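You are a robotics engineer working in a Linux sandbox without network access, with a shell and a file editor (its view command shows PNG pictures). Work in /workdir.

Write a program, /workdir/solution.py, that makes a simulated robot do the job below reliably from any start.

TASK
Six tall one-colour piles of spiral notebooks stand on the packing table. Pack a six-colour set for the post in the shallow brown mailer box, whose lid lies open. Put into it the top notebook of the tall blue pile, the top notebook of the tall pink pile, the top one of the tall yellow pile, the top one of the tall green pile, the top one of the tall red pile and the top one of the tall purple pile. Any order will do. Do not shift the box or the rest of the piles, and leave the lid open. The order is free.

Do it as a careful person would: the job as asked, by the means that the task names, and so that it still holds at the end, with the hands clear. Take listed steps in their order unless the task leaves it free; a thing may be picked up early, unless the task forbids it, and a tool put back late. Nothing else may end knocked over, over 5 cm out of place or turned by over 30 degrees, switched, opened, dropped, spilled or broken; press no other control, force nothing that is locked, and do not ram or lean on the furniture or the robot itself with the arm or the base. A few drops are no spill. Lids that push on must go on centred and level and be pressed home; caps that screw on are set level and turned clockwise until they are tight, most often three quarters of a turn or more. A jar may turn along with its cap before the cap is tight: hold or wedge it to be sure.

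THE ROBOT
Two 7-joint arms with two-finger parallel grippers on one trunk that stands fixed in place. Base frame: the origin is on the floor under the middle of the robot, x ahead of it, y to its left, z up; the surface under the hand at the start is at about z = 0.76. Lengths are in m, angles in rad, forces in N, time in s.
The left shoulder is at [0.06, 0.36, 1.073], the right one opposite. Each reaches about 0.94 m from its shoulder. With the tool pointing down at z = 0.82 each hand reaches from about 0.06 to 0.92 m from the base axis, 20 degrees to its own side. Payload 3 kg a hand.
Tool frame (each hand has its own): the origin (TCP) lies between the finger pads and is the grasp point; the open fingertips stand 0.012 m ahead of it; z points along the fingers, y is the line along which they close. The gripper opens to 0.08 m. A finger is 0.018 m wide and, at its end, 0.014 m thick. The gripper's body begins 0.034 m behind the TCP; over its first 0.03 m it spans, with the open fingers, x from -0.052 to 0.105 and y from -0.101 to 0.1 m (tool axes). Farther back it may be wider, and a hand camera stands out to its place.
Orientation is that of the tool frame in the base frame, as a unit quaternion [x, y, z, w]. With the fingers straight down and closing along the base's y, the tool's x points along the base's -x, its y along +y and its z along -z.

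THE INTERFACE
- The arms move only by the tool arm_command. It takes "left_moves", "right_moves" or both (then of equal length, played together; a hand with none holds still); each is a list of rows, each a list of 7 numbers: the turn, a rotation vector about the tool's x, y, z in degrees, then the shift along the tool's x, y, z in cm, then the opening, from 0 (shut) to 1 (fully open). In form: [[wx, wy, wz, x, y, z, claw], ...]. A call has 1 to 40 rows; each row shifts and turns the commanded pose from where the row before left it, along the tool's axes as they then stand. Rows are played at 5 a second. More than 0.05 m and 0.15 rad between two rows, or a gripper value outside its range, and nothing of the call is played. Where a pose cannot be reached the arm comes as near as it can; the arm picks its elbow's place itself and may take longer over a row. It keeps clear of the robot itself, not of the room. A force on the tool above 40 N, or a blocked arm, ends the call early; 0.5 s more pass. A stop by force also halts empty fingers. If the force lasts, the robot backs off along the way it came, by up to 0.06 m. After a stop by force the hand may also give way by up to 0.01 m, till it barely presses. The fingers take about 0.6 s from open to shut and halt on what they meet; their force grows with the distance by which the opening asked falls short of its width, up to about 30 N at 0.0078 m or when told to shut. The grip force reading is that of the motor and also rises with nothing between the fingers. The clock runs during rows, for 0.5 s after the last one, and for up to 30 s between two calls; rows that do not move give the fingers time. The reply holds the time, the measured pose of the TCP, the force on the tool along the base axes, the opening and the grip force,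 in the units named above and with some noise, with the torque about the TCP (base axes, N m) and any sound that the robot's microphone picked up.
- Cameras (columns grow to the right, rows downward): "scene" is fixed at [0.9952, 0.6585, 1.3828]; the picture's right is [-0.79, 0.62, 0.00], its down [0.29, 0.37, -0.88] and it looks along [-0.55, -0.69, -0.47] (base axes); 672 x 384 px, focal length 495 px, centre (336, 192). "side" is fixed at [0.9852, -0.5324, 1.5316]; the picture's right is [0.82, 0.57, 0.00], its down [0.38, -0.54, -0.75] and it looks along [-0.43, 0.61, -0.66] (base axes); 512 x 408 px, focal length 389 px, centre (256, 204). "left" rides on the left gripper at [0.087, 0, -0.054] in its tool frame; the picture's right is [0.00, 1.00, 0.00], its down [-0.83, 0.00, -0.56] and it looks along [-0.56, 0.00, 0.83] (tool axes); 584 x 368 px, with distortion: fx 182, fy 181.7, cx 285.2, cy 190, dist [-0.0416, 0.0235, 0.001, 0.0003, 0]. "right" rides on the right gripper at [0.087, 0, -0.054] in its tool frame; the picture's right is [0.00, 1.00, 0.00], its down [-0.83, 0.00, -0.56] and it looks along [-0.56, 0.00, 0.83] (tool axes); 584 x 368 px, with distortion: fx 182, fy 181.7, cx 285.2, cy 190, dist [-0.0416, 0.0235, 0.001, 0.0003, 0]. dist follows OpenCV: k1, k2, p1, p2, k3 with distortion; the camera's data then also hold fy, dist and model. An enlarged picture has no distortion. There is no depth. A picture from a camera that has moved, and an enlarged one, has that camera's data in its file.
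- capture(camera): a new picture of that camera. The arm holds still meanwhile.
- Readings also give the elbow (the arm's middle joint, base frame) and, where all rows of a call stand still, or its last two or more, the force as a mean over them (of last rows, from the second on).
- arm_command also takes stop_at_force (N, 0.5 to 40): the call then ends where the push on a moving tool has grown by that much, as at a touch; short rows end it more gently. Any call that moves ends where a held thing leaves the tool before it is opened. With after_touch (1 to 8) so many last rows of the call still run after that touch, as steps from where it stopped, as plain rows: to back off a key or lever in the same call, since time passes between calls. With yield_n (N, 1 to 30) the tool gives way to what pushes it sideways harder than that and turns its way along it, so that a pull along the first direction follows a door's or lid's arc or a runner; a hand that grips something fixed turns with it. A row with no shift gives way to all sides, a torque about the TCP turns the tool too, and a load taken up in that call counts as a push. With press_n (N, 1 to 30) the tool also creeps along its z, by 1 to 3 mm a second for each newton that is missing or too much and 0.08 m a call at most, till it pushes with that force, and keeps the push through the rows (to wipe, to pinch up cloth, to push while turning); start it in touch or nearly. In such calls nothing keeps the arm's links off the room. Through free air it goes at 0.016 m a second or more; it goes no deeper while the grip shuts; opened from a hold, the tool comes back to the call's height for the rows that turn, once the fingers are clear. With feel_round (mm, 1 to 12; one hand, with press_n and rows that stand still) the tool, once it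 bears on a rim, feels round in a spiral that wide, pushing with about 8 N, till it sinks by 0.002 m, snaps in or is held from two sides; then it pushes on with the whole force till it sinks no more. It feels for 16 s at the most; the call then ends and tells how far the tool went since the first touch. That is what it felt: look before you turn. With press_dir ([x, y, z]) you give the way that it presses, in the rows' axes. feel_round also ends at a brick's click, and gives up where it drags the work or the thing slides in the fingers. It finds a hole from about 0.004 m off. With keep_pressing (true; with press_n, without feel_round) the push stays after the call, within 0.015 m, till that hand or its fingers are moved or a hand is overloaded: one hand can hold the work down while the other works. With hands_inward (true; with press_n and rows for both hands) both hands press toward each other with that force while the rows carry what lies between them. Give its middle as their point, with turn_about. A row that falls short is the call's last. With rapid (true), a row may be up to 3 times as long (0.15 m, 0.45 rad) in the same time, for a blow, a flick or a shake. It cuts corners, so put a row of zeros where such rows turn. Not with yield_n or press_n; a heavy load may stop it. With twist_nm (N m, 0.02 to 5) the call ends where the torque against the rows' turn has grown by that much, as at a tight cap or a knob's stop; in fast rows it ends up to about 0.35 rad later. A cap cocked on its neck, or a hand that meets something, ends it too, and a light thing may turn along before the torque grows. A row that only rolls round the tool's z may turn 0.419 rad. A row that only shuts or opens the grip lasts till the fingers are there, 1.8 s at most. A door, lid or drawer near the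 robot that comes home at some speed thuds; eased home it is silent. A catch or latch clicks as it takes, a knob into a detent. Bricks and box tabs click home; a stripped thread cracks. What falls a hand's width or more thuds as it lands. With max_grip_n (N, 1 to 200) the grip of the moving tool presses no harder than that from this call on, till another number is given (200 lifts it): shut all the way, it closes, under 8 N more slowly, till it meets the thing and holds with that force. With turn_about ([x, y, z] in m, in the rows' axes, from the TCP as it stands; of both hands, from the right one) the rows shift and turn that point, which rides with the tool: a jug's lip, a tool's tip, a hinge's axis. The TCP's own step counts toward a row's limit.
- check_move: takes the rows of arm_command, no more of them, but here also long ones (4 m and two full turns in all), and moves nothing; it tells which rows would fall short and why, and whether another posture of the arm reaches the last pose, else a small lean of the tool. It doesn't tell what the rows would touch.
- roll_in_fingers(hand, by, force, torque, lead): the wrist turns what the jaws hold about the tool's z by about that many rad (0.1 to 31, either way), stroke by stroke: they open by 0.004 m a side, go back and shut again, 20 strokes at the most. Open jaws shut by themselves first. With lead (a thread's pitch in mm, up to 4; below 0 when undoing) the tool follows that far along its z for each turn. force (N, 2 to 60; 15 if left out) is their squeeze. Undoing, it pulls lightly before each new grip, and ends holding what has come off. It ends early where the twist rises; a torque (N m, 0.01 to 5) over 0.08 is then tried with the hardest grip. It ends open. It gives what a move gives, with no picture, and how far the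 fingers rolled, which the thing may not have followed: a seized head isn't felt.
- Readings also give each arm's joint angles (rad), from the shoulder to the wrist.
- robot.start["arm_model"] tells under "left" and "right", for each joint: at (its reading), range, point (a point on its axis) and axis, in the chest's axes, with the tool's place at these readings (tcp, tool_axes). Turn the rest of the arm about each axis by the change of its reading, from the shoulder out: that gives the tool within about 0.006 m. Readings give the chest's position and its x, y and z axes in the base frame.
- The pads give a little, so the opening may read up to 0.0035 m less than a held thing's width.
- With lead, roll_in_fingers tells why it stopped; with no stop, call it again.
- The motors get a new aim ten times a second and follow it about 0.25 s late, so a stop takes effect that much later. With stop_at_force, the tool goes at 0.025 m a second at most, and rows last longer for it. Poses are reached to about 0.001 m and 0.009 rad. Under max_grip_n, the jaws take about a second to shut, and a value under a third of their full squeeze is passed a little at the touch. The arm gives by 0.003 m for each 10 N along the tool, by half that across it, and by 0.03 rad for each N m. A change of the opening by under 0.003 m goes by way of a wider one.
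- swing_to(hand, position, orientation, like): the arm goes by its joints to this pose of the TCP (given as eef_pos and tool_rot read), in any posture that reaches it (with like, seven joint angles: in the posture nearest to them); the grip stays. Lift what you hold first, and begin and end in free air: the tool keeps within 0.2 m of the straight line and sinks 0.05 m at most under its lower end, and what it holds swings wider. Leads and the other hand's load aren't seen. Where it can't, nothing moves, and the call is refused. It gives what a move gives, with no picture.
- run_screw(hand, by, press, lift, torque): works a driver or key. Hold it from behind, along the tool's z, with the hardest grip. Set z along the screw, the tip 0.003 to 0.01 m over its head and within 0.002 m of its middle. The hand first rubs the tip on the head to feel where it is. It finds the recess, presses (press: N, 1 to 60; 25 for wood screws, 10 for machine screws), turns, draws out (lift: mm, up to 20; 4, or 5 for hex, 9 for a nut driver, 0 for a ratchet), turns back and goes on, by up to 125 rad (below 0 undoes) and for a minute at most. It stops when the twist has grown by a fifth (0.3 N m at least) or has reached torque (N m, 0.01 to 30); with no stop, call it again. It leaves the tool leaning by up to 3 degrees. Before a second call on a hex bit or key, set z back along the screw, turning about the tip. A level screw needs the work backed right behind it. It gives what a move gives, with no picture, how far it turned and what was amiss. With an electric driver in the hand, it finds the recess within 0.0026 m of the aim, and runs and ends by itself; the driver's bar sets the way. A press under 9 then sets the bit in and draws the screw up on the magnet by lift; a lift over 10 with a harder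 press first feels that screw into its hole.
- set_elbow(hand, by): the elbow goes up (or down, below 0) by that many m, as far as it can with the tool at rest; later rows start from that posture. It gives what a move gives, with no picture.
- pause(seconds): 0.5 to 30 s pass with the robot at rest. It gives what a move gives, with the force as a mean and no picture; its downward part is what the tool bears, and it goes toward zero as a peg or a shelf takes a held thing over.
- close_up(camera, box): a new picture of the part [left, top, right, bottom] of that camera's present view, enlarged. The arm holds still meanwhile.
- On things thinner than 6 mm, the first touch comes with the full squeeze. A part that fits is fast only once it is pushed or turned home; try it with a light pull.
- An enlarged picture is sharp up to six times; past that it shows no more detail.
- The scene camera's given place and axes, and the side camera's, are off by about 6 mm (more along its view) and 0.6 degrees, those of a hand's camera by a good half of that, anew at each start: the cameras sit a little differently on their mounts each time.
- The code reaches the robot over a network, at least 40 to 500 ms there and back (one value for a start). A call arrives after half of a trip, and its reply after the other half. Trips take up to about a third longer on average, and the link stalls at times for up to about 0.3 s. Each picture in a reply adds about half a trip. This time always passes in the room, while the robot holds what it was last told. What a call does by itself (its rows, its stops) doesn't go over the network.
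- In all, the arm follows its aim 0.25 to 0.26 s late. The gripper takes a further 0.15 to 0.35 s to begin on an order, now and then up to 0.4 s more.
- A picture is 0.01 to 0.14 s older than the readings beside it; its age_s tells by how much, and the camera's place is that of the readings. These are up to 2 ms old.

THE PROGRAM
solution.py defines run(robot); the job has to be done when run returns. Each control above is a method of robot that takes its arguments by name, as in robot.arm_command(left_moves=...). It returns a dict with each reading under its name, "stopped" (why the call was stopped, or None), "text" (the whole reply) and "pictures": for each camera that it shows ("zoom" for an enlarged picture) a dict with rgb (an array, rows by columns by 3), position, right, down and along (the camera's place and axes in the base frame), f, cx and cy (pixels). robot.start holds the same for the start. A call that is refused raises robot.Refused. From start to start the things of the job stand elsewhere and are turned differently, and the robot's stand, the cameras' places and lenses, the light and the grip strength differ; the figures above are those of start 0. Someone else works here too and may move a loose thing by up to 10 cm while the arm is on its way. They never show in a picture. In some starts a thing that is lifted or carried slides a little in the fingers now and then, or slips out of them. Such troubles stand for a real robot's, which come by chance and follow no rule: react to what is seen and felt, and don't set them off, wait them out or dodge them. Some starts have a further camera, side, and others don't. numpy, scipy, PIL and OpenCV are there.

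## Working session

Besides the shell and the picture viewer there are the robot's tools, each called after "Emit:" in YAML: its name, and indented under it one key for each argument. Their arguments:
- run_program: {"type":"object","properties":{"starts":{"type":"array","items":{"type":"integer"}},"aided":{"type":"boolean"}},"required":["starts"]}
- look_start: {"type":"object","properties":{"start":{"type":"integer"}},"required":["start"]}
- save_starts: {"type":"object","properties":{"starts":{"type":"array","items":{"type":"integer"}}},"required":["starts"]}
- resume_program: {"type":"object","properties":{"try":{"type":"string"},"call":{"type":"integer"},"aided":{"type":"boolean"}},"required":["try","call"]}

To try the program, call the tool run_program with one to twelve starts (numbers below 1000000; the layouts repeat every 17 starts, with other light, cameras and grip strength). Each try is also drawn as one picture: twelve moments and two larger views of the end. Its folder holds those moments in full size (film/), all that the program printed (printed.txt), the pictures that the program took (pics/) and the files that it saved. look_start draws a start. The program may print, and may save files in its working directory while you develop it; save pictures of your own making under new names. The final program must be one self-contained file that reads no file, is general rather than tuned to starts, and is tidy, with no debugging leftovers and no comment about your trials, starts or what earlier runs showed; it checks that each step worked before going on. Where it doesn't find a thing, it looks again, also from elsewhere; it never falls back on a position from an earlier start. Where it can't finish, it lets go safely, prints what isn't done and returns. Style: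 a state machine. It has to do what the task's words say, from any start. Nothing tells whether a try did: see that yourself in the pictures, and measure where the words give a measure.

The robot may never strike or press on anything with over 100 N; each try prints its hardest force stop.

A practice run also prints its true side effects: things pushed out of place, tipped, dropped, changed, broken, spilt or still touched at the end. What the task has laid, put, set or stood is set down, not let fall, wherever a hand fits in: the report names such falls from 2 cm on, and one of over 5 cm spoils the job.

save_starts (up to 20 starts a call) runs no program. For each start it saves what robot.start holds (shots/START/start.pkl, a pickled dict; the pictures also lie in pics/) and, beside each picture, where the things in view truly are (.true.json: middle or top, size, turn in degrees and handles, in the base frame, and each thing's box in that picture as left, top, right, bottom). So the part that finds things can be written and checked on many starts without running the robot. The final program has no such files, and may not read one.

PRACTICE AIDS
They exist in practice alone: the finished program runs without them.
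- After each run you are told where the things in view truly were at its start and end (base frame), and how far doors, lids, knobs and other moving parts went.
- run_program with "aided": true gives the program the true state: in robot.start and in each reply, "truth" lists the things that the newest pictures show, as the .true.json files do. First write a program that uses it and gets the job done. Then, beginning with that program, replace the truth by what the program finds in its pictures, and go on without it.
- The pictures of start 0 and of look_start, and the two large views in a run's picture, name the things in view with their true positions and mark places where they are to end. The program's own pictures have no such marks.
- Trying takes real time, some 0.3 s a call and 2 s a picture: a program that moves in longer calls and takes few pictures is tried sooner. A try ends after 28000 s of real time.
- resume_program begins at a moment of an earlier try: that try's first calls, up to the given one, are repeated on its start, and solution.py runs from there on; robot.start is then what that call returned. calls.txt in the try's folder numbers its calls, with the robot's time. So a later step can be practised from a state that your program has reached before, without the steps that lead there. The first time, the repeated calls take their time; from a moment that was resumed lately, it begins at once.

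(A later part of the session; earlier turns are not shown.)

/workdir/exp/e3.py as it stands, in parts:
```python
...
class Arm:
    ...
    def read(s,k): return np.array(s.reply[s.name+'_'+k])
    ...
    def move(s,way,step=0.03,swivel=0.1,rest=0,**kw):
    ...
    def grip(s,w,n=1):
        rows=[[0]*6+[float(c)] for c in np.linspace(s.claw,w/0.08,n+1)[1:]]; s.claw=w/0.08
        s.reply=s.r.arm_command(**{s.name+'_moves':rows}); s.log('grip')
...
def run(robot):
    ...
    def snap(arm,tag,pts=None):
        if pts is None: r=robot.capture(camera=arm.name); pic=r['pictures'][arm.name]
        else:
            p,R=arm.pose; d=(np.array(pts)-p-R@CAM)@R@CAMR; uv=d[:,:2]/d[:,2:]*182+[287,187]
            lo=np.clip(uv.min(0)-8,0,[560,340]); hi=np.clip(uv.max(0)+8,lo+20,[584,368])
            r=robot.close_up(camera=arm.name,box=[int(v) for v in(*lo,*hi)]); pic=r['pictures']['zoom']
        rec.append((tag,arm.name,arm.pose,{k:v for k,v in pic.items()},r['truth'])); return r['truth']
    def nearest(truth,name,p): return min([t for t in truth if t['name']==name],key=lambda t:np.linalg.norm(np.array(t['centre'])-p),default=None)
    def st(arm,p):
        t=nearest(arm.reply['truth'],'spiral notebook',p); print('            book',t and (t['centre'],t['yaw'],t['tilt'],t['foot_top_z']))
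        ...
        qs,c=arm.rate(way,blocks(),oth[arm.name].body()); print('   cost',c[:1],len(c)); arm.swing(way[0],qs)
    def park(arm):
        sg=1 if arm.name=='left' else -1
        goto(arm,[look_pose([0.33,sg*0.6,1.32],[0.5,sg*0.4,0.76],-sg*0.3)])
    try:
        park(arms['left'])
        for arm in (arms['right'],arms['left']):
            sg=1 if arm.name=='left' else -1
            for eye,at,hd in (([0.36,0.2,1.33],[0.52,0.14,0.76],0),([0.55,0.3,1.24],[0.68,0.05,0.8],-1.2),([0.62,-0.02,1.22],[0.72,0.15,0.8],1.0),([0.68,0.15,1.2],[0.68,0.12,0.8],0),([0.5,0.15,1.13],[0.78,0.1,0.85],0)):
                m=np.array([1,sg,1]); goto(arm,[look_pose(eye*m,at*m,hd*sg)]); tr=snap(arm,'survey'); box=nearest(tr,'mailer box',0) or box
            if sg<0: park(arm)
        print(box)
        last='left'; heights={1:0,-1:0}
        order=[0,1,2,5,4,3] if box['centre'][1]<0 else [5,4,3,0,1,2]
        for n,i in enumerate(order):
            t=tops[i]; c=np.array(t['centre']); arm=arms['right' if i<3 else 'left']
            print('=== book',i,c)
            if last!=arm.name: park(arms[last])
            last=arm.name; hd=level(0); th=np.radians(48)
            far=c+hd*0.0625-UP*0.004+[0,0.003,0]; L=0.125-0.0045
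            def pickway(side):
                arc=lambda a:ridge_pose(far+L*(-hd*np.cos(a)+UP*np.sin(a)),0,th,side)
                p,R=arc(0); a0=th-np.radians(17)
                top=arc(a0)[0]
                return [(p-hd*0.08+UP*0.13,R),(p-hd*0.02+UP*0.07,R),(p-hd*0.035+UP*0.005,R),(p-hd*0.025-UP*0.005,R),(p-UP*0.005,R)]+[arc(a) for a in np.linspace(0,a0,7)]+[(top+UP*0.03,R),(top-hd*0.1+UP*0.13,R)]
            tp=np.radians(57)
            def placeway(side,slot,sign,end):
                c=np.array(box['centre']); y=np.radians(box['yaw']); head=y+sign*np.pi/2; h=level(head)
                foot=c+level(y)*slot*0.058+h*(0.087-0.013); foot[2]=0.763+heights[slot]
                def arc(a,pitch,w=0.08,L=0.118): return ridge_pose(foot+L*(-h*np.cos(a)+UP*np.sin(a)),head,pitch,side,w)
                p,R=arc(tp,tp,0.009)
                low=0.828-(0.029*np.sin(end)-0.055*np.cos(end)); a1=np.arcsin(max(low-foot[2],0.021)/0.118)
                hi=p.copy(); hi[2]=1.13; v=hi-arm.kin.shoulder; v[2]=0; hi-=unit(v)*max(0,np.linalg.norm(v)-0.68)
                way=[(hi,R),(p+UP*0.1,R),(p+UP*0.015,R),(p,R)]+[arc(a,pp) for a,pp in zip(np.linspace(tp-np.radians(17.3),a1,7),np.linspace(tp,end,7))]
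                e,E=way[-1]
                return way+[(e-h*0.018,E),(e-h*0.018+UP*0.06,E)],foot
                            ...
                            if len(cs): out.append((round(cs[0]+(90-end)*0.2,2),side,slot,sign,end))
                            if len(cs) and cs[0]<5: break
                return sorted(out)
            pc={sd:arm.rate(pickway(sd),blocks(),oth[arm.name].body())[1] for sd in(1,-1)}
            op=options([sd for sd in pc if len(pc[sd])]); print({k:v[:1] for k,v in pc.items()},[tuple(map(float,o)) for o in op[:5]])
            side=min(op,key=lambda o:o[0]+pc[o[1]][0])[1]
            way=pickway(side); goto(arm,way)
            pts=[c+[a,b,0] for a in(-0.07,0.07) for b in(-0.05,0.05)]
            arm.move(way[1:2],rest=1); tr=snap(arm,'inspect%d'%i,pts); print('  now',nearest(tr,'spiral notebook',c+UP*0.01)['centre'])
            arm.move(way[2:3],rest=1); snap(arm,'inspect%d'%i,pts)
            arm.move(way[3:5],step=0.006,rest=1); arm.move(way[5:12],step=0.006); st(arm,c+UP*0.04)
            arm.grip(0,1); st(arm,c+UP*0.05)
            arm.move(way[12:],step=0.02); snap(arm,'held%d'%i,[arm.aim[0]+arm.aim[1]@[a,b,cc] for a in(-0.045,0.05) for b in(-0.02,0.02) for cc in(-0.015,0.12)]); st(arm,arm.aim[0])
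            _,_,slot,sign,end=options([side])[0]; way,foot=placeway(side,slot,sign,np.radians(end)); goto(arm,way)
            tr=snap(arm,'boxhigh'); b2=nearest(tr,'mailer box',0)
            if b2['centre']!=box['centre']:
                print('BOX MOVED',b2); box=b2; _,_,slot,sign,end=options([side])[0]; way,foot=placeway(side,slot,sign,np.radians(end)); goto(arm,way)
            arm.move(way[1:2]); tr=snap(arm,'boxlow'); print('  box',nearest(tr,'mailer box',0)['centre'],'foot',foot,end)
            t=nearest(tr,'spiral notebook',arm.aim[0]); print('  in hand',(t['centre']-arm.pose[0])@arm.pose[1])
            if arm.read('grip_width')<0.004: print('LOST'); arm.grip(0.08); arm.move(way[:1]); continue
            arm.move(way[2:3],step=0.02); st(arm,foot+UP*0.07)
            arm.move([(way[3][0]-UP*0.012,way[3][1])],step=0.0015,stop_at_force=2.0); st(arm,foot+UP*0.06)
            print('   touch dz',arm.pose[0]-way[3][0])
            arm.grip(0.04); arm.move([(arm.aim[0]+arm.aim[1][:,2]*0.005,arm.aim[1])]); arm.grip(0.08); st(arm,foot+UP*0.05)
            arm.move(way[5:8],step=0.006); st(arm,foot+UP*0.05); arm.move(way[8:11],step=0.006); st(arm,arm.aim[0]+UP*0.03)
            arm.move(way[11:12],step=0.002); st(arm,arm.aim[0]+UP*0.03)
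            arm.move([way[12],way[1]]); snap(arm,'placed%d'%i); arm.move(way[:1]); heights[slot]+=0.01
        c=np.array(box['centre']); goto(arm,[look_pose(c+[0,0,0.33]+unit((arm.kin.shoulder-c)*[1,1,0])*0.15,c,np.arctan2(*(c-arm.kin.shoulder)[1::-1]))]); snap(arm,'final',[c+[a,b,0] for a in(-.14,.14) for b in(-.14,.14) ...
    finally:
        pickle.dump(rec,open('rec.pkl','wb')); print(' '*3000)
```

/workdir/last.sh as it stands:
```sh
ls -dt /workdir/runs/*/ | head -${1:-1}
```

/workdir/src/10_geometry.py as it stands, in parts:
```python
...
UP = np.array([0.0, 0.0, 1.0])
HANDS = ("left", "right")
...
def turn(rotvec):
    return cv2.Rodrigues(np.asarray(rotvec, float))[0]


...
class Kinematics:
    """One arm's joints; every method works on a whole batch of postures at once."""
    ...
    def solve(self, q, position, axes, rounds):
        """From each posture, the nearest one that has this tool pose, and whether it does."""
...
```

```bash
cd /workdir && cat > mock.py <<'E'
import pickle,json,glob,sys,runpy,io,contextlib,time,os
exec(open('/workdir/src/10_geometry.py').read())
class Mock:
    class Refused(Exception): pass
    def __init__(s,i):
        s.start=pickle.load(open(f'/workdir/shots/{i}/start.pkl','rb')); th={}
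        for f in glob.glob(f'/workdir/shots/{i}/pics/*.true.json'):
            for t in json.load(open(f))['things']: th[(t['name'],tuple(t['centre']))]=t
        s.start['truth']=list(th.values()); s.st=dict(s.start); s.st['text']='time'
        s.K={h:Kinematics(s.start['arm_model'][h],s.start['chest position'],s.start['chest axes']) for h in HANDS}
    def set(s,h,p,R,q):
        q,ok=s.K[h].solve(q,p,R,30)
        if not ok[0]: print('MOCK UNREACHED',h,p)
        s.st[h+'_eef_pos']=list(p); s.st[h+'_tool_rot']=list(Rotation.from_matrix(R).as_quat()); s.st[h+'_joint angles']=list(q[0])
    def swing_to(s,hand,position,orientation,like):
        s.set(hand,np.array(position),Rotation.from_quat(orientation).as_matrix(),like); return dict(s.st)
    def arm_command(s,left_moves=None,right_moves=None,**k):
        for h,rows in(('left',left_moves),('right',right_moves)):
            for r in rows or []:
                R=Rotation.from_quat(s.st[h+'_tool_rot']).as_matrix()
                s.set(h,s.st[h+'_eef_pos']+R@r[3:6]/100,R@turn(np.radians(r[:3])),s.st[h+'_joint angles']); s.st[h+'_grip_width']=max(0.008,r[6]*0.08)
        return dict(s.st)
    def capture(s,camera): return dict(s.st)
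    def close_up(s,camera,box): return dict(s.st,pictures={'zoom':s.start['pictures'][camera]})
if __name__=='__main__':
    run=runpy.run_path('/workdir/solution.py')['run']; os.chdir('/tmp')
    for i in map(int,sys.argv[1:]):
        print('#### layout',i); t=time.time()
        try: run(Mock(i))
        except Exception as e:
            import traceback; print('FAIL',traceback.format_exc()[-600:])
        print('#### secs',round(time.time()-t))
E
sed -i 's/(\[0.68,0.15,1.2\],\[0.68,0.12,0.8\],0)/([0.6,0.2,1.17],[0.66,0.17,0.8],0)/' exp/e3.py; cat src/10_geometry.py exp/e3.py > solution.py; OMP_NUM_THREADS=1 python3 mock.py $(seq 0 16) > /tmp/m.txt; python3 - <<'E'
import re
for blk in open('/tmp/m.txt').read().split('#### layout')[1:]:
    L=blk.split('\n'); print(L[0],re.findall(r'secs (\d+)',blk),'UNREACH' if 'UNREACHED' in blk else '', blk[blk.find('FAIL'):][-150:] if 'FAIL' in blk else '')
    print('   ',' | '.join(re.sub(r'array|[\[\](){}]|\.0\b','',l[:l.find('), (',l.find('}'))]) for l in L if l.startswith('{1:')))
E
```

```text
 0 ['11']  
    1: 2.946, -1: 3.795 3.26, -1, -1, 1, 90 | 1: 2.433, -1: 4.619 3.47, -1, 1, 1, 90 | 1: 2.978, -1: 3.267 2.8, -1, -1, -1, 90 | 1: 3.847, -1: 2.966 2.97, 1, 1, 1, 90 | 1: 4.607, -1: 2.798 2.45, -1, 1, -1, 90 | 1: 3.445, -1: 2.183 2.67, -1, 1, -1, 90
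 1 ['12']  
    1: 2.856, -1: 2.889 2.87, 1, 1, 1, 90 | 1: 2.855, -1: 3.511 2.47, 1, 1, -1, 90 | 1: 2.973, -1: 3.892 2.33, 1, 1, -1, 90 | 1: 3.436, -1: 3.18 4.47, -1, 1, -1, 90 | 1: 3.304, -1: 2.857 2.31, -1, -1, -1, 90 | 1: 3.506, -1: 2.651 3.99, -1, 1, -1, 90
 2 ['10']  
    1: 3.853, -1: 2.967 3.02, 1, 1, -1, 90 | 1: 4.61, -1: 2.778 2.62, -1, -1, 1, 90 | 1: 3.044, -1: 3.01 2.47, -1, 1, 1, 90 | 1: 2.964, -1: 4.005 2.77, -1, -1, -1, 90 | 1: 2.887, -1: 3.954 2.25, 1, -1, 1, 90 | 1: 2.902, -1: 3.393 2.83, 1, 1, 1, 90
 3 ['9']  
    1: 3.734, -1: 2.996 2.58, 1, 1, 1, 90 | 1: 3.449, -1: 2.549 2.6, 1, 1, 1, 90 | 1: 3.793, -1: 2.582 2.31, -1, 1, -1, 90 | 1: 3.222, -1: 3.239 2.77, -1, -1, 1, 90 | 1: 3.172, -1: 3.543 2.16, -1, -1, 1, 90 | 1: 3.243, -1: 3.02 2.92, 1, -1, 1, 90
 4 ['12']  
    1: 3.038, -1: 3.201 2.62, 1, 1, 1, 90 | 1: 2.745, -1: 3.92 2.98, 1, -1, 1, 90 | 1: 2.696, -1: 3.732 2.47, 1, 1, 1, 90 | 1: 3.872, -1: 3.067 2.85, -1, -1, 1, 90 | 1: 3.471, -1: 2.336 2.31, -1, -1, 1, 90 | 1: 3.084, -1: 2.398 2.57, -1, -1, 1, 90
 5 ['9']  
    1: 3.935, -1: 3.014 2.74, 1, -1, -1, 90 | 1: 3.76, -1: 3.39 2.62, -1, 1, -1, 90 | 1: 2.854, -1: 2.407 2.33, -1, 1, 1, 90 | 1: 3.008, -1: 3.391 2.7, -1, 1, -1, 90 | 1: 3.035, -1: 3.633 2.17, 1, 1, 1, 90 | 1: 2.878, -1: 3.412 2.37, 1, 1, 1, 90
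 6 ['10']  
    1: 2.946, -1: 3.795 2.66, 1, 1, 1, 90 | 1: 2.753, -1: 3.96 3.11, -1, -1, -1, 90 | 1: 2.694, -1: 3.357 2.55, 1, 1, 1, 90 | 1: 3.864, -1: 2.966 2.84, -1, -1, 1, 90 | 1: 4.576, -1: 2.745 2.24, -1, -1, 1, 90 | 1: 3.41, -1: 2.176 2.49, -1, -1, 1, 90
 7 ['11']  
    1: 3.71, -1: 3.07 2.97, -1, 1, -1, 90 | 1: 4.012, -1: 2.731 2.7, 1, 1, 1, 90 | 1: 3.537, -1: 2.792 2.82, -1, 1, -1, 90 | 1: 3.045, -1: 3.731 5.55, 1, -1, -1, 80 | 1: 2.907, -1: 3.762 3.86, 1, 1, -1, 90 | 1: 2.567, -1: 3.209 5.09, 1, -1, -1, 90
 8 ['11']  
    1: 2.946, -1: 3.797 3.09, -1, 1, -1, 90 | 1: 2.676, -1: 4.208 3.22, -1, -1, 1, 90 | 1: 3.274, -1: 3.409 2.47, 1, -1, 1, 90 | 1: 3.848, -1: 2.967 2.74, 1, -1, 1, 90 | 1: 4.227, -1: 2.911 2.26, -1, -1, -1, 90 | 1: 3.423, -1: 2.977 2.49, -1, 1, -1, 90
 9 ['11']  
    1: 2.946, -1: 3.796 3.08, 1, 1, 1, 90 | 1: 2.907, -1: 4.098 3.29, -1, -1, -1, 90 | 1: 3.013, -1: 3.257 3.09, -1, -1, -1, 90 | 1: 3.831, -1: 2.967 3.22, -1, -1, 1, 90 | 1: 4.425, -1: 2.975 2.58, -1, -1, 1, 90 | 1: 3.384, -1: 2.248 2.74, -1, -1, 1, 90
 10 ['10']  
    1: 4.071, -1: 3.029 3.23, 1, -1, -1, 90 | 1: 3.482, -1: 2.93 3.55, 1, 1, -1, 90 | 1: 3.221, -1: 2.435 2.57, -1, -1, 1, 90 | 1: 3.003, -1: 3.589 2.87, -1, 1, -1, 90 | 1: 2.664, -1: 4.232 2.46, 1, 1, 1, 90 | 1: 2.926, -1: 3.474 3.02, 1, -1, 1, 90
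 11 ['10']  
    1: 3.802, -1: 2.966 3.15, 1, 1, 1, 90 | 1: 4.486, -1: 2.751 3.53, 1, 1, 1, 90 | 1: 3.532, -1: 2.294 2.38, -1, 1, -1, 90 | 1: 2.965, -1: 4.004 2.77, -1, -1, 1, 90 | 1: 2.883, -1: 3.964 2.26, 1, -1, -1, 90 | 1: 2.882, -1: 3.408 2.71, 1, 1, -1, 90
 12 ['11']  
    1: 3.734, -1: 2.996 2.77, 1, 1, -1, 90 | 1: 3.3, -1: 2.488 2.42, -1, 1, 1, 90 | 1: 3.339, -1: 2.81 2.28, -1, 1, 1, 90 | 1: 3.2, -1: 3.224 2.68, -1, 1, -1, 90 | 1: 3.056, -1: 3.02 2.22, -1, 1, -1, 90 | 1: 3.071, -1: 3.257 2.58, -1, -1, -1, 90
 13 ['11']  
    1: 2.856, -1: 2.888 2.62, -1, 1, -1, 90 | 1: 2.859, -1: 2.816 2.92, 1, -1, 1, 90 | 1: 2.993, -1: 3.157 2.37, 1, 1, 1, 90 | 1: 3.437, -1: 3.18 2.82, 1, -1, 1, 90 | 1: 3.437, -1: 2.739 2.18, -1, -1, -1, 90 | 1: 3.52, -1: 2.694 2.51, 1, 1, 1, 90
 14 ['15']  de=min(op,key=lambda o:o[0]+pc[o[1]][0])[1]
         ~~~^^^^^^^^^^^^^^^^^^^^^^^^^^^^^^^^^^
ValueError: min() iterable argument is empty

#### secs 15

    1: 4.216, -1: 2.992 3.92, 1, -1, -1, 90 | 1: 4.119, -1: 2.67 4.54, 1, 1, -1, 90 | 1: 3.516, -1: 3.283 3.38, 1, -1, -1, 90 | 1: 2.931, -1: 3.898 
 15 ['17']  
    1: 3.92, -1: 3.033 3.23, 1, 1, 1, 90 | 1: 3.947, -1: 2.988 3.33, 1, -1, 1, 90 | 1: 2.956, -1: 3.373 2.67, -1, 1, 1, 90 | 1: 3.008, -1: 3.392 4.95, 1, -1, -1, 90 | 1: 2.977, -1: 3.804 2.74, 1, 1, -1, 90 | 1: 2.286, -1: 3.092 4.38, 1, -1, -1, 90
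 16 ['11']  
    1: 3.313, -1: 2.897 2.54, 1, 1, 1, 90 | 1: 3.096, -1: 2.772 2.77, -1, -1, -1, 90 | 1: 4.436, -1: 3.441 2.3, -1, -1, 1, 90 | 1: 2.759, -1: 3.214 3.44, 1, -1, -1, 90 | 1: 2.581, -1: 3.635 2.63, 1, -1, -1, 90 | 1: 2.948, -1: 4.031 4.97, 1, 1, -1, 80
```

Emit:
run_program:
  starts: [2]
  aided: true

```text
start 2: the program ran to its end; ended at 282 s after 179 calls; force stops 0; side effects: none; picture: runs/005_start2/film.png
truly, at the start (base frame, m): spiral notebook middle [0.75, 0.302, 0.94], turned 90.0 degrees; mailer box middle [0.469, -0.205, 0.792], turned -67.0 degrees; spiral notebook middle [0.719, 0.172, 0.924], turned 90.0 degrees; spiral notebook middle [0.714, 0.062, 0.916], turned 90.0 degrees; spiral notebook middle [0.715, -0.275, 0.906], turned 90.0 degrees; spiral notebook middle [0.72, -0.172, 0.906], turned 90.0 degrees; spiral notebook middle [0.715, -0.058, 0.896], turned 90.0 degrees; far ear of the mailer box flap middle [0.405, 0.22, 0.877], turned to 0.0 degrees (shut 95.0, open 0.0); notebook cover middle [0.715, -0.27, 0.91], turned to -0.0 degrees (shut 0.0, open 185.0); notebook cover middle [0.719, 0.176, 0.928], turned to -0.0 degrees (shut 0.0, open 185.0); notebook cover middle [0.714, 0.067, 0.919], turned to -0.0 degrees (shut 0.0, open 185.0); notebook cover middle [0.741, -0.277, 0.9], turned to -0.0 degrees (shut 0.0, open 185.0); notebook cover middle [0.744, 0.174, 0.917], turned to -0.0 degrees (shut 0.0, open 185.0); notebook cover middle [0.72, -0.167, 0.91], turned to -0.0 degrees (shut 0.0, open 185.0); spiral notebook middle [0.743, 0.169, 0.913], turned 86.0 degrees; spiral notebook middle [0.742, -0.281, 0.895], turned 100.0 degrees
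truly, at the end (base frame, m): spiral notebook middle [0.452, -0.154, 0.78], turned 113.0 degrees; mailer box middle [0.473, -0.204, 0.792], turned -66.0 degrees; spiral notebook middle [0.454, -0.15, 0.791], turned 113.0 degrees; spiral notebook middle [0.5, -0.252, 0.79], turned 113.0 degrees; spiral notebook middle [0.518, -0.253, 0.769], turned 113.0 degrees; spiral notebook middle [0.472, -0.147, 0.769], turned 114.0 degrees; spiral notebook middle [0.497, -0.254, 0.779], turned 113.0 degrees; notebook cover middle [0.452, -0.145, 0.794], turned to -0.0 degrees (shut 0.0, open 185.0); notebook cover middle [0.45, -0.149, 0.784], turned to -0.0 degrees (shut 0.0, open 185.0); mailer box lid middle [0.37, 0.03, 0.849], turned to 170.0 degrees (shut 0.0, open 170.0); notebook cover middle [0.47, -0.142, 0.773], turned to -0.0 degrees (shut 0.0, open 185.0); notebook cover middle [0.498, -0.247, 0.793], turned to -0.0 degrees (shut 0.0, open 185.0); notebook cover middle [0.495, -0.249, 0.783], turned to -0.0 degrees (shut 0.0, open 185.0); notebook cover middle [0.516, -0.249, 0.773], turned to -0.0 degrees (shut 0.0, open 185.0); notebook cover middle [0.743, -0.165, 0.9], turned to -0.0 degrees (shut 0.0, open 185.0); notebook cover middle [0.74, -0.159, 0.891], turned to -0.0 degrees (shut 0.0, open 185.0)
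truly, parts that move: far ear of the mailer box flap turns from 95 (shut) to 0 (open) degrees: 0 at the start, 0 to 0 on the way, 0 at the end; notebook cover turns from 0 (shut) to 185 (open) degrees: -0 at the start, -0 to -0 on the way, -0 at the end; notebook cover turns from 0 (shut) to 185 (open) degrees: -0 at the start, -0 to -0 on the way, -0 at the end; notebook cover turns from 0 (shut) to 185 (open) degrees: -0 at the start, -0 to -0 on the way, -0 at the end; notebook cover turns from 0 (shut) to 185 (open) degrees: -0 at the start, -0 to -0 on the way, -0 at the end; notebook cover turns from 0 (shut) to 185 (open) degrees: -0 at the start, -0 to -0 on the way, -0 at the end; notebook cover turns from 0 (shut) to 185 (open) degrees: -0 at the start, -0 to -0 on the way, -0 at the end; notebook cover turns from 0 (shut) to 185 (open) degrees: -0 at the start, -0 to -0 on the way, -0 at the end
```

```bash
cd /workdir; d=$(sh last.sh); sed 's/ *$//' $d/printed.txt | sed -n '/=== book/,$p' | head -48 | cut -c1-230; echo ...; grep -E "touch|in hand|box|LOST|refus" $d/printed.txt | cut -c1-100
```

```text
=== book 0 [ 0.715 -0.275  0.906]
   cost [1.677] 40
  35.5 l swing dq 0.00 err [ 0.1  0.3 -0.2] 0.37 F [1.1 0.6 1.2] w 0.0798 q [-0.13 -0.31 -0.33  1.88 -0.08  1.89 -0.77]
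{1: array([3.854]), -1: array([2.964])} [(3.02, 1.0, 1.0, -1.0, 90.0), (3.08, -1.0, 1.0, 1.0, 90.0), (3.11, 1.0, -1.0, -1.0, 90.0), (3.22, -1.0, -1.0, 1.0, 90.0), (3.32, -1.0, 1.0, -1.0, 90.0)]
   cost [2.964] 47
  40.4 r swing dq 0.07 err [0.2 0.3 0.3] 0.23 F [ 0.1 -0.6  0.2] w 0.08 q [ 1.62 -0.89 -1.36  2.41 -1.71  0.82 -0.3 ]
  41.7 r move err [ 0.   0.4 -0.4] 0.08 F [0.2 0.4 0.7] w 0.08 q [ 1.88 -0.92 -1.65  2.23 -1.86  0.76 -0.25]
  now [0.715, -0.275, 0.906]
  43.2 r move err [-0.3  0.1 -0. ] 0.08 F [-0.3 -0.2 -0.4] w 0.08 q [ 1.93 -0.96 -1.77  2.27 -2.05  0.75 -0.11]
  45.6 r move err [-0.8  0.4  0.3] 0.17 F [ 0.  -0.2 -0.8] w 0.08 q [ 2.02 -1.02 -1.84  2.15 -2.05  0.74 -0.16]
  48.8 r move err [-0.7 -0.1  0.4] 0.17 F [ 0.5 -0.1  0.1] w 0.08 q [ 1.98 -0.96 -1.72  2.11 -1.86  0.76 -0.3 ]
            book ([0.728, -0.276, 0.937], 90.0, 31, [0.899, 0.974])
  50.3 r grip err [-0.7 -0.4  1.1] 0.59 F [ 0.4 -0.1  2.8] w 0.0085 q [ 1.98 -0.96 -1.72  2.12 -1.87  0.76 -0.29]
            book ([0.747, -0.277, 0.947], 90.0, 44, [0.899, 0.995])
  52.9 r move err [-1.   1.1  0.9] 0.19 F [ 0.3  0.2 -0.7] w 0.0082 q [ 1.55 -0.91 -1.2   2.38 -1.54  0.9  -0.43]
            book ([0.645, -0.275, 1.075], 90.0, 47, [1.025, 1.125])
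   cost [2.545] 10
  54.9 r swing dq 0.07 err [-0.6 -0.1  0.3] 0.37 F [ 0.3 -0.3 -0.7] w 0.0082 q [ 1.47 -1.25 -1.02  2.56 -1.28  1.11 -0.9 ]
  56.7 r move err [-1. -1. -0.] 0.22 F [-0.1 -0.4 -1.1] w 0.0082 q [ 1.5  -1.21 -1.48  2.69 -1.77  0.85 -0.72]
  box [0.469, -0.205, 0.792] foot [ 0.56  -0.229  0.763] 90
  in hand [0.005 0.    0.058]
  58.4 r move err [-0.9 -0.5 -0.1] 0.10 F [ 0.6  0.  -1. ] w 0.0082 q [ 1.61 -1.24 -1.75  2.65 -2.07  0.79 -0.6 ]
            book ([0.536, -0.245, 0.825], 113.0, 57, [0.769, 0.881])
  60.2 r move err [ 0.6 -0.1 19.9] 0.17 F [ 0.5 -1.   0.2] w 0.0082 q [ 1.63 -1.24 -1.77  2.64 -2.09  0.79 -0.59] stopped in row 6 (right hand): the force on the tool changed by as much as was asked; the commanded pose now lies on
            book ([0.537, -0.244, 0.819], 113.0, 57, [0.763, 0.875])
   touch dz [ 0.001 -0.     0.008]
  61.4 r grip err [0. 0. 0.] 0.00 F [-0.7 -0.5 -0.6] w 0.0401 q [ 1.63 -1.24 -1.77  2.64 -2.09  0.79 -0.59]
  62.3 r move err [-0.7 -0.1  0.3] 0.00 F [ 0.5 -0.3 -0.6] w 0.0401 q [ 1.64 -1.25 -1.78  2.63 -2.1   0.79 -0.58]
  63.4 r grip err [-0.7 -0.2  0.2] 0.00 F [-0.5  0.9 -0.1] w 0.0797 q [ 1.64 -1.25 -1.78  2.63 -2.1   0.79 -0.58]
            book ([0.525, -0.25, 0.808], 113.0, 40, [0.763, 0.853])
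  65.4 r move err [-0.5 -0.3  0.6] 0.40 F [0.2 0.4 0.3] w 0.0797 q [ 1.77 -1.18 -1.81  2.55 -1.78  0.92 -0.71]
            book ([0.52, -0.252, 0.795], 113.0, 25, [0.762, 0.827])
  67.1 r move err [-0.9 -0.5  1.6] 0.23 F [ 0.2 -0.5  0.8] w 0.0797 q [ 1.91 -1.19 -1.84  2.44 -1.52  1.11 -0.83]
            book ([0.516, -0.254, 0.769], 113.0, 1, [0.762, 0.777])
  69.5 r move err [1.3 0.5 0.2] 0.19 F [-0.3  0.1 -0.3] w 0.0797 q [ 1.87 -1.18 -1.85  2.48 -1.53  1.09 -0.82]
            book ([0.516, -0.254, 0.769], 113.0, 1, [0.762, 0.777])
  71.7 r move err [-1.5  0.3  1.3] 0.30 F [ 0.3 -0.1 -0.1] w 0.0797 q [ 1.51 -1.22 -1.48  2.69 -1.77  0.87 -0.71]
  73.5 r move err [-0.9  0.3  1.7] 0.24 F [-0.9 -0.3  0.4] w 0.0797 q [ 1.47 -1.25 -1.02  2.56 -1.28  1.11 -0.9 ]
=== book 1 [ 0.72  -0.172  0.906]
{1: array([4.593]), -1: array([2.768])} [(2.6, -1.0, -1.0, 1.0, 90.0), (3.09, 1.0, -1.0, -1.0, 90.0), (3.97, -1.0, -1.0, -1.0, 90.0), (5.29, 1.0, -1.0, 1.0, 90.0), (7.29, 1.0, -1.0, 1.0, 80.0)]
   cost [2.768] 53
  76.6 r swing dq 0.05 err [ 0.3  0.6 -0.1] 0.19 F [-0.7 -0.4  0.8] w 0.0797 q [ 1.85 -0.45 -1.47  2.3  -1.49  0.59 -0.14]
  78.0 r move err [ 1.2 -0.1 -0.5] 0.30 F [ 0.5  0.8 -0.2] w 0.0797 q [ 2.27 -0.59 -1.9   2.12 -1.68  0.6  -0.07]
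  now [0.72, -0.172, 0.906]
  79.4 r move err [1.5 0.2 0.2] 0.20 F [ 0.1  0.3 -0.6] w 0.0797 q [ 2.35 -0.69 -2.    2.15 -1.9   0.63  0.11]
  81.8 r move err [-0.7  0.2  0.8] 0.30 F [-0.4 -0.4 -0.2] w 0.0797 q [ 2.41 -0.78 -2.05  2.04 -1.91  0.65  0.05]
  85.0 r move err [-0.3  0.1 -0.3] 0.30 F [ 0.2  0.  -0.8] w 0.0797 q [ 2.36 -0.7  -1.96  2.   -1.7   0.64 -0.13]
            book ([0.733, -0.173, 0.937], 90.0, 31, [0.899, 0.974])
...
{'name': 'mailer box', 'centre': [0.469, -0.205, 0.792], 'size': [0.26, 0.18, 0.064], 'yaw': -67.0, 
  box [0.469, -0.205, 0.792] foot [ 0.56  -0.229  0.763] 90
  in hand [0.005 0.    0.058]
   touch dz [ 0.001 -0.     0.008]
BOX MOVED {'name': 'mailer box', 'centre': [0.47, -0.205, 0.792], 'size': [0.26, 0.18, 0.064], 'yaw'
  box [0.47, -0.205, 0.792] foot [ 0.515 -0.123  0.763] 90
  in hand [0.004 0.    0.058]
   touch dz [-0.    -0.     0.007]
BOX MOVED {'name': 'mailer box', 'centre': [0.471, -0.204, 0.792], 'size': [0.26, 0.18, 0.064], 'yaw
  box [0.471, -0.204, 0.792] foot [ 0.562 -0.228  0.773] 90
  in hand [0.004 0.001 0.056]
   touch dz [0.    0.    0.008]
BOX MOVED {'name': 'mailer box', 'centre': [0.472, -0.204, 0.792], 'size': [0.26, 0.18, 0.064], 'yaw
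  box [0.472, -0.204, 0.792] foot [ 0.516 -0.121  0.773] 90
  in hand [-0.005  0.     0.056]
   touch dz [ 0.    -0.     0.007]
  box [0.472, -0.204, 0.792] foot [ 0.516 -0.121  0.783] 90
  in hand [-0.004  0.     0.057]
   touch dz [ 0.002 -0.    -0.001]
  box [0.472, -0.204, 0.792] foot [ 0.563 -0.227  0.783] 90
  in hand [-0.002  0.     0.056]
   touch dz [ 0.001  0.    -0.004]
```

View /workdir/runs/005_start2/film.png

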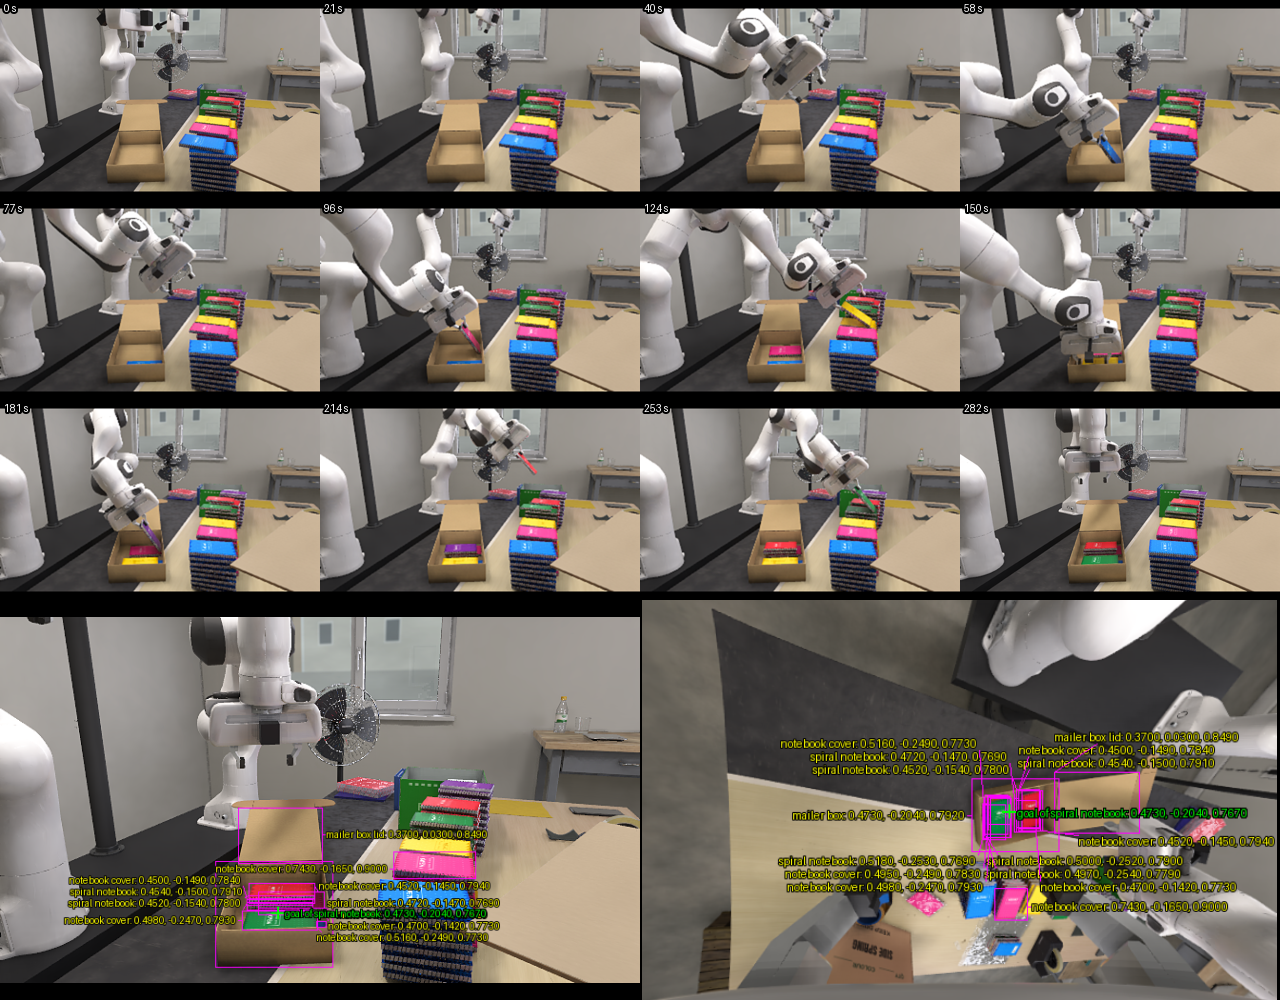

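```bash
cd /workdir && d=$(sh last.sh); grep stopped $d/printed.txt | head -1 | cut -c110-700; grep -A11 "touch dz" $d/printed.txt | grep -E "book|touch"
```

```text
.59] stopped in row 6 (right hand): the force on the tool changed by as much as was asked; the commanded pose now lies on the row's line, as far along as the tool got ["stopped in row 6 (right hand): the force on the tool changed by as much as was asked; the commanded pose now lies on the row's line, as far along as the tool got"]
   touch dz [ 0.001 -0.     0.008]
            book ([0.525, -0.25, 0.808], 113.0, 40, [0.763, 0.853])
            book ([0.52, -0.252, 0.795], 113.0, 25, [0.762, 0.827])
            book ([0.516, -0.254, 0.769], 113.0, 1, [0.762, 0.777])
            book ([0.516, -0.254, 0.769], 113.0, 1, [0.762, 0.777])
   touch dz [-0.    -0.     0.007]
            book ([0.481, -0.141, 0.807], 113.0, 39, [0.763, 0.851])
            book ([0.475, -0.144, 0.795], 113.0, 25, [0.762, 0.827])
            book ([0.471, -0.147, 0.769], 113.0, 1, [0.762, 0.777])
            book ([0.471, -0.147, 0.769], 113.0, 1, [0.762, 0.777])
   touch dz [0.    0.    0.008]
            book ([0.526, -0.242, 0.817], 114.0, 40, [0.771, 0.863])
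            book ([0.518, -0.244, 0.802], 113.0, 23, [0.771, 0.834])
            book ([0.515, -0.246, 0.779], 113.0, 3, [0.77, 0.787])
            book ([0.5, -0.253, 0.779], 113.0, 3, [0.771, 0.787])
   touch dz [ 0.    -0.     0.007]
            book ([0.482, -0.141, 0.817], 113.0, 39, [0.771, 0.863])
            book ([0.476, -0.144, 0.803], 114.0, 23, [0.771, 0.835])
            book ([0.473, -0.146, 0.78], 113.0, 4, [0.771, 0.789])
            book ([0.456, -0.153, 0.78], 113.0, 4, [0.771, 0.789])
   touch dz [ 0.002 -0.    -0.001]
            book ([0.483, -0.139, 0.818], 114.0, 40, [0.771, 0.865])
            book ([0.475, -0.142, 0.806], 113.0, 22, [0.773, 0.838])
            book ([0.471, -0.144, 0.79], 113.0, 7, [0.779, 0.802])
            book ([0.457, -0.151, 0.79], 113.0, 7, [0.779, 0.801])
   touch dz [ 0.001  0.    -0.004]
            book ([0.527, -0.242, 0.817], 115.0, 39, [0.771, 0.863])
            book ([0.519, -0.244, 0.805], 113.0, 23, [0.773, 0.838])
            book ([0.517, -0.246, 0.789], 113.0, 6, [0.779, 0.8])
            book ([0.503, -0.252, 0.789], 113.0, 6, [0.779, 0.8])
```

```bash
cd /workdir && python3 - <<'E'
s=open('exp/e3.py').read()
s=s.replace("L=0.125-0.0045","L=0.125-0.0065").replace("a0=th-np.radians(17)\n","a0=th-np.radians(14)\n")
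s=s.replace("""                low=0.828-(0.029*np.sin(end)-0.055*np.cos(end)); a1=np.arcsin(max(low-foot[2],0.021)/0.118)
""","""                while True:
                    low=0.828-(0.029*np.sin(end)-0.055*np.cos(end)); a1=np.arcsin(max(low-foot[2],0.024)/0.118)
                    if end-a1<np.radians(69): break
                    end-=0.01
""")
s=s.replace("[arc(a,pp) for a,pp in zip(np.linspace(tp-np.radians(17.3),a1,7),np.linspace(tp,end,7))]","[(arc(a,pp)[0]+h*f,arc(a,pp)[1]) for a,pp,f in zip(np.linspace(tp-np.radians(17.3),a1,7),np.linspace(tp,end,7),np.linspace(0,0.01,7))]")
s=s.replace("[0.33,sg*0.6,1.32],[0.5,sg*0.4,0.76],-sg*0.3","[0.25,sg*0.75,1.35],[0.45,sg*0.6,0.76],-sg*0.3")
s=s.replace("(p+UP*0.015,R)","(p+UP*0.018,R)").replace("way[3][0]-UP*0.012","way[3][0]-UP*0.004")
s=s.replace("arm.grip(0,1)","arm.grip(0.016,6); arm.grip(0)")
s=s.replace("if b2['centre']!=box['centre']:\n","moved=np.linalg.norm(np.subtract(b2['centre'],box['centre']))>0.004\n            if moved:\n")
s=s.replace("arm.move(way[1:2],rest=1); tr=snap(arm,'inspect%d'%i,pts); print('  now',nearest(tr,'spiral notebook',c+UP*0.01)['centre'])","arm.move(way[1:2],rest=1); tr=snap(arm,'inspect%d'%i,pts); print('  now',nearest(tr,'spiral notebook',c+UP*0.003)['centre']-c)")
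open('exp/e3.py','w').write(s)
E
cat src/10_geometry.py exp/e3.py > solution.py;  OMP_NUM_THREADS=1 python3 mock.py 14 15| grep -E "^\{1|FAIL|Error" | cut -c1-150
```

```text
{1: array([4.227]), -1: array([3.061])} [(4.06, 1.0, -1.0, -1.0, 90.0), (4.75, 1.0, 1.0, -1.0, 90.0), (7.11, -1.0, 1.0, -1.0, 90.0), (7.52, -1.0, 1.0,
{1: array([4.168]), -1: array([2.683])} [(4.85, 1.0, 1.0, -1.0, 90.0), (7.18, -1.0, 1.0, -1.0, 90.0), (7.59, -1.0, 1.0, -1.0, 80.0), (8.31, -1.0, 1.0,
{1: array([3.528]), -1: array([3.295])} [(3.14, 1.0, -1.0, -1.0, 90.0), (3.57, 1.0, 1.0, -1.0, 90.0), (6.34, -1.0, 1.0, -1.0, 90.0), (7.08, -1.0, -1.0
{1: array([3.028]), -1: array([3.949])} []
FAIL Traceback (most recent call last):
ValueError: min() iterable argument is empty
{1: array([3.982]), -1: array([3.107])} [(3.27, 1.0, 1.0, 1.0, 90.0), (3.35, 1.0, 1.0, -1.0, 90.0), (3.43, -1.0, 1.0, 1.0, 90.0), (3.48, -1.0, 1.0, -1
{1: array([3.946]), -1: array([3.009])} [(3.31, 1.0, -1.0, 1.0, 90.0), (4.01, -1.0, -1.0, 1.0, 90.0)]
{1: array([2.979]), -1: array([3.381])} [(2.45, -1.0, 1.0, 1.0, 90.0), (2.66, 1.0, 1.0, -1.0, 90.0), (2.72, -1.0, -1.0, 1.0, 90.0), (3.27, 1.0, 1.0, 1
{1: array([3.097]), -1: array([3.441])} [(4.39, 1.0, -1.0, -1.0, 90.0), (9.21, -1.0, -1.0, -1.0, 70.0), (10.23, -1.0, -1.0, -1.0, 60.0)]
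{1: array([2.942]), -1: array([3.91])} [(2.47, 1.0, 1.0, -1.0, 90.0), (3.48, 1.0, -1.0, -1.0, 90.0), (8.5, -1.0, 1.0, -1.0, 70.0), (9.06, -1.0, -1.0, 
{1: array([2.298]), -1: array([3.116])} [(3.5, 1.0, -1.0, -1.0, 90.0), (8.88, -1.0, -1.0, -1.0, 70.0)]
```

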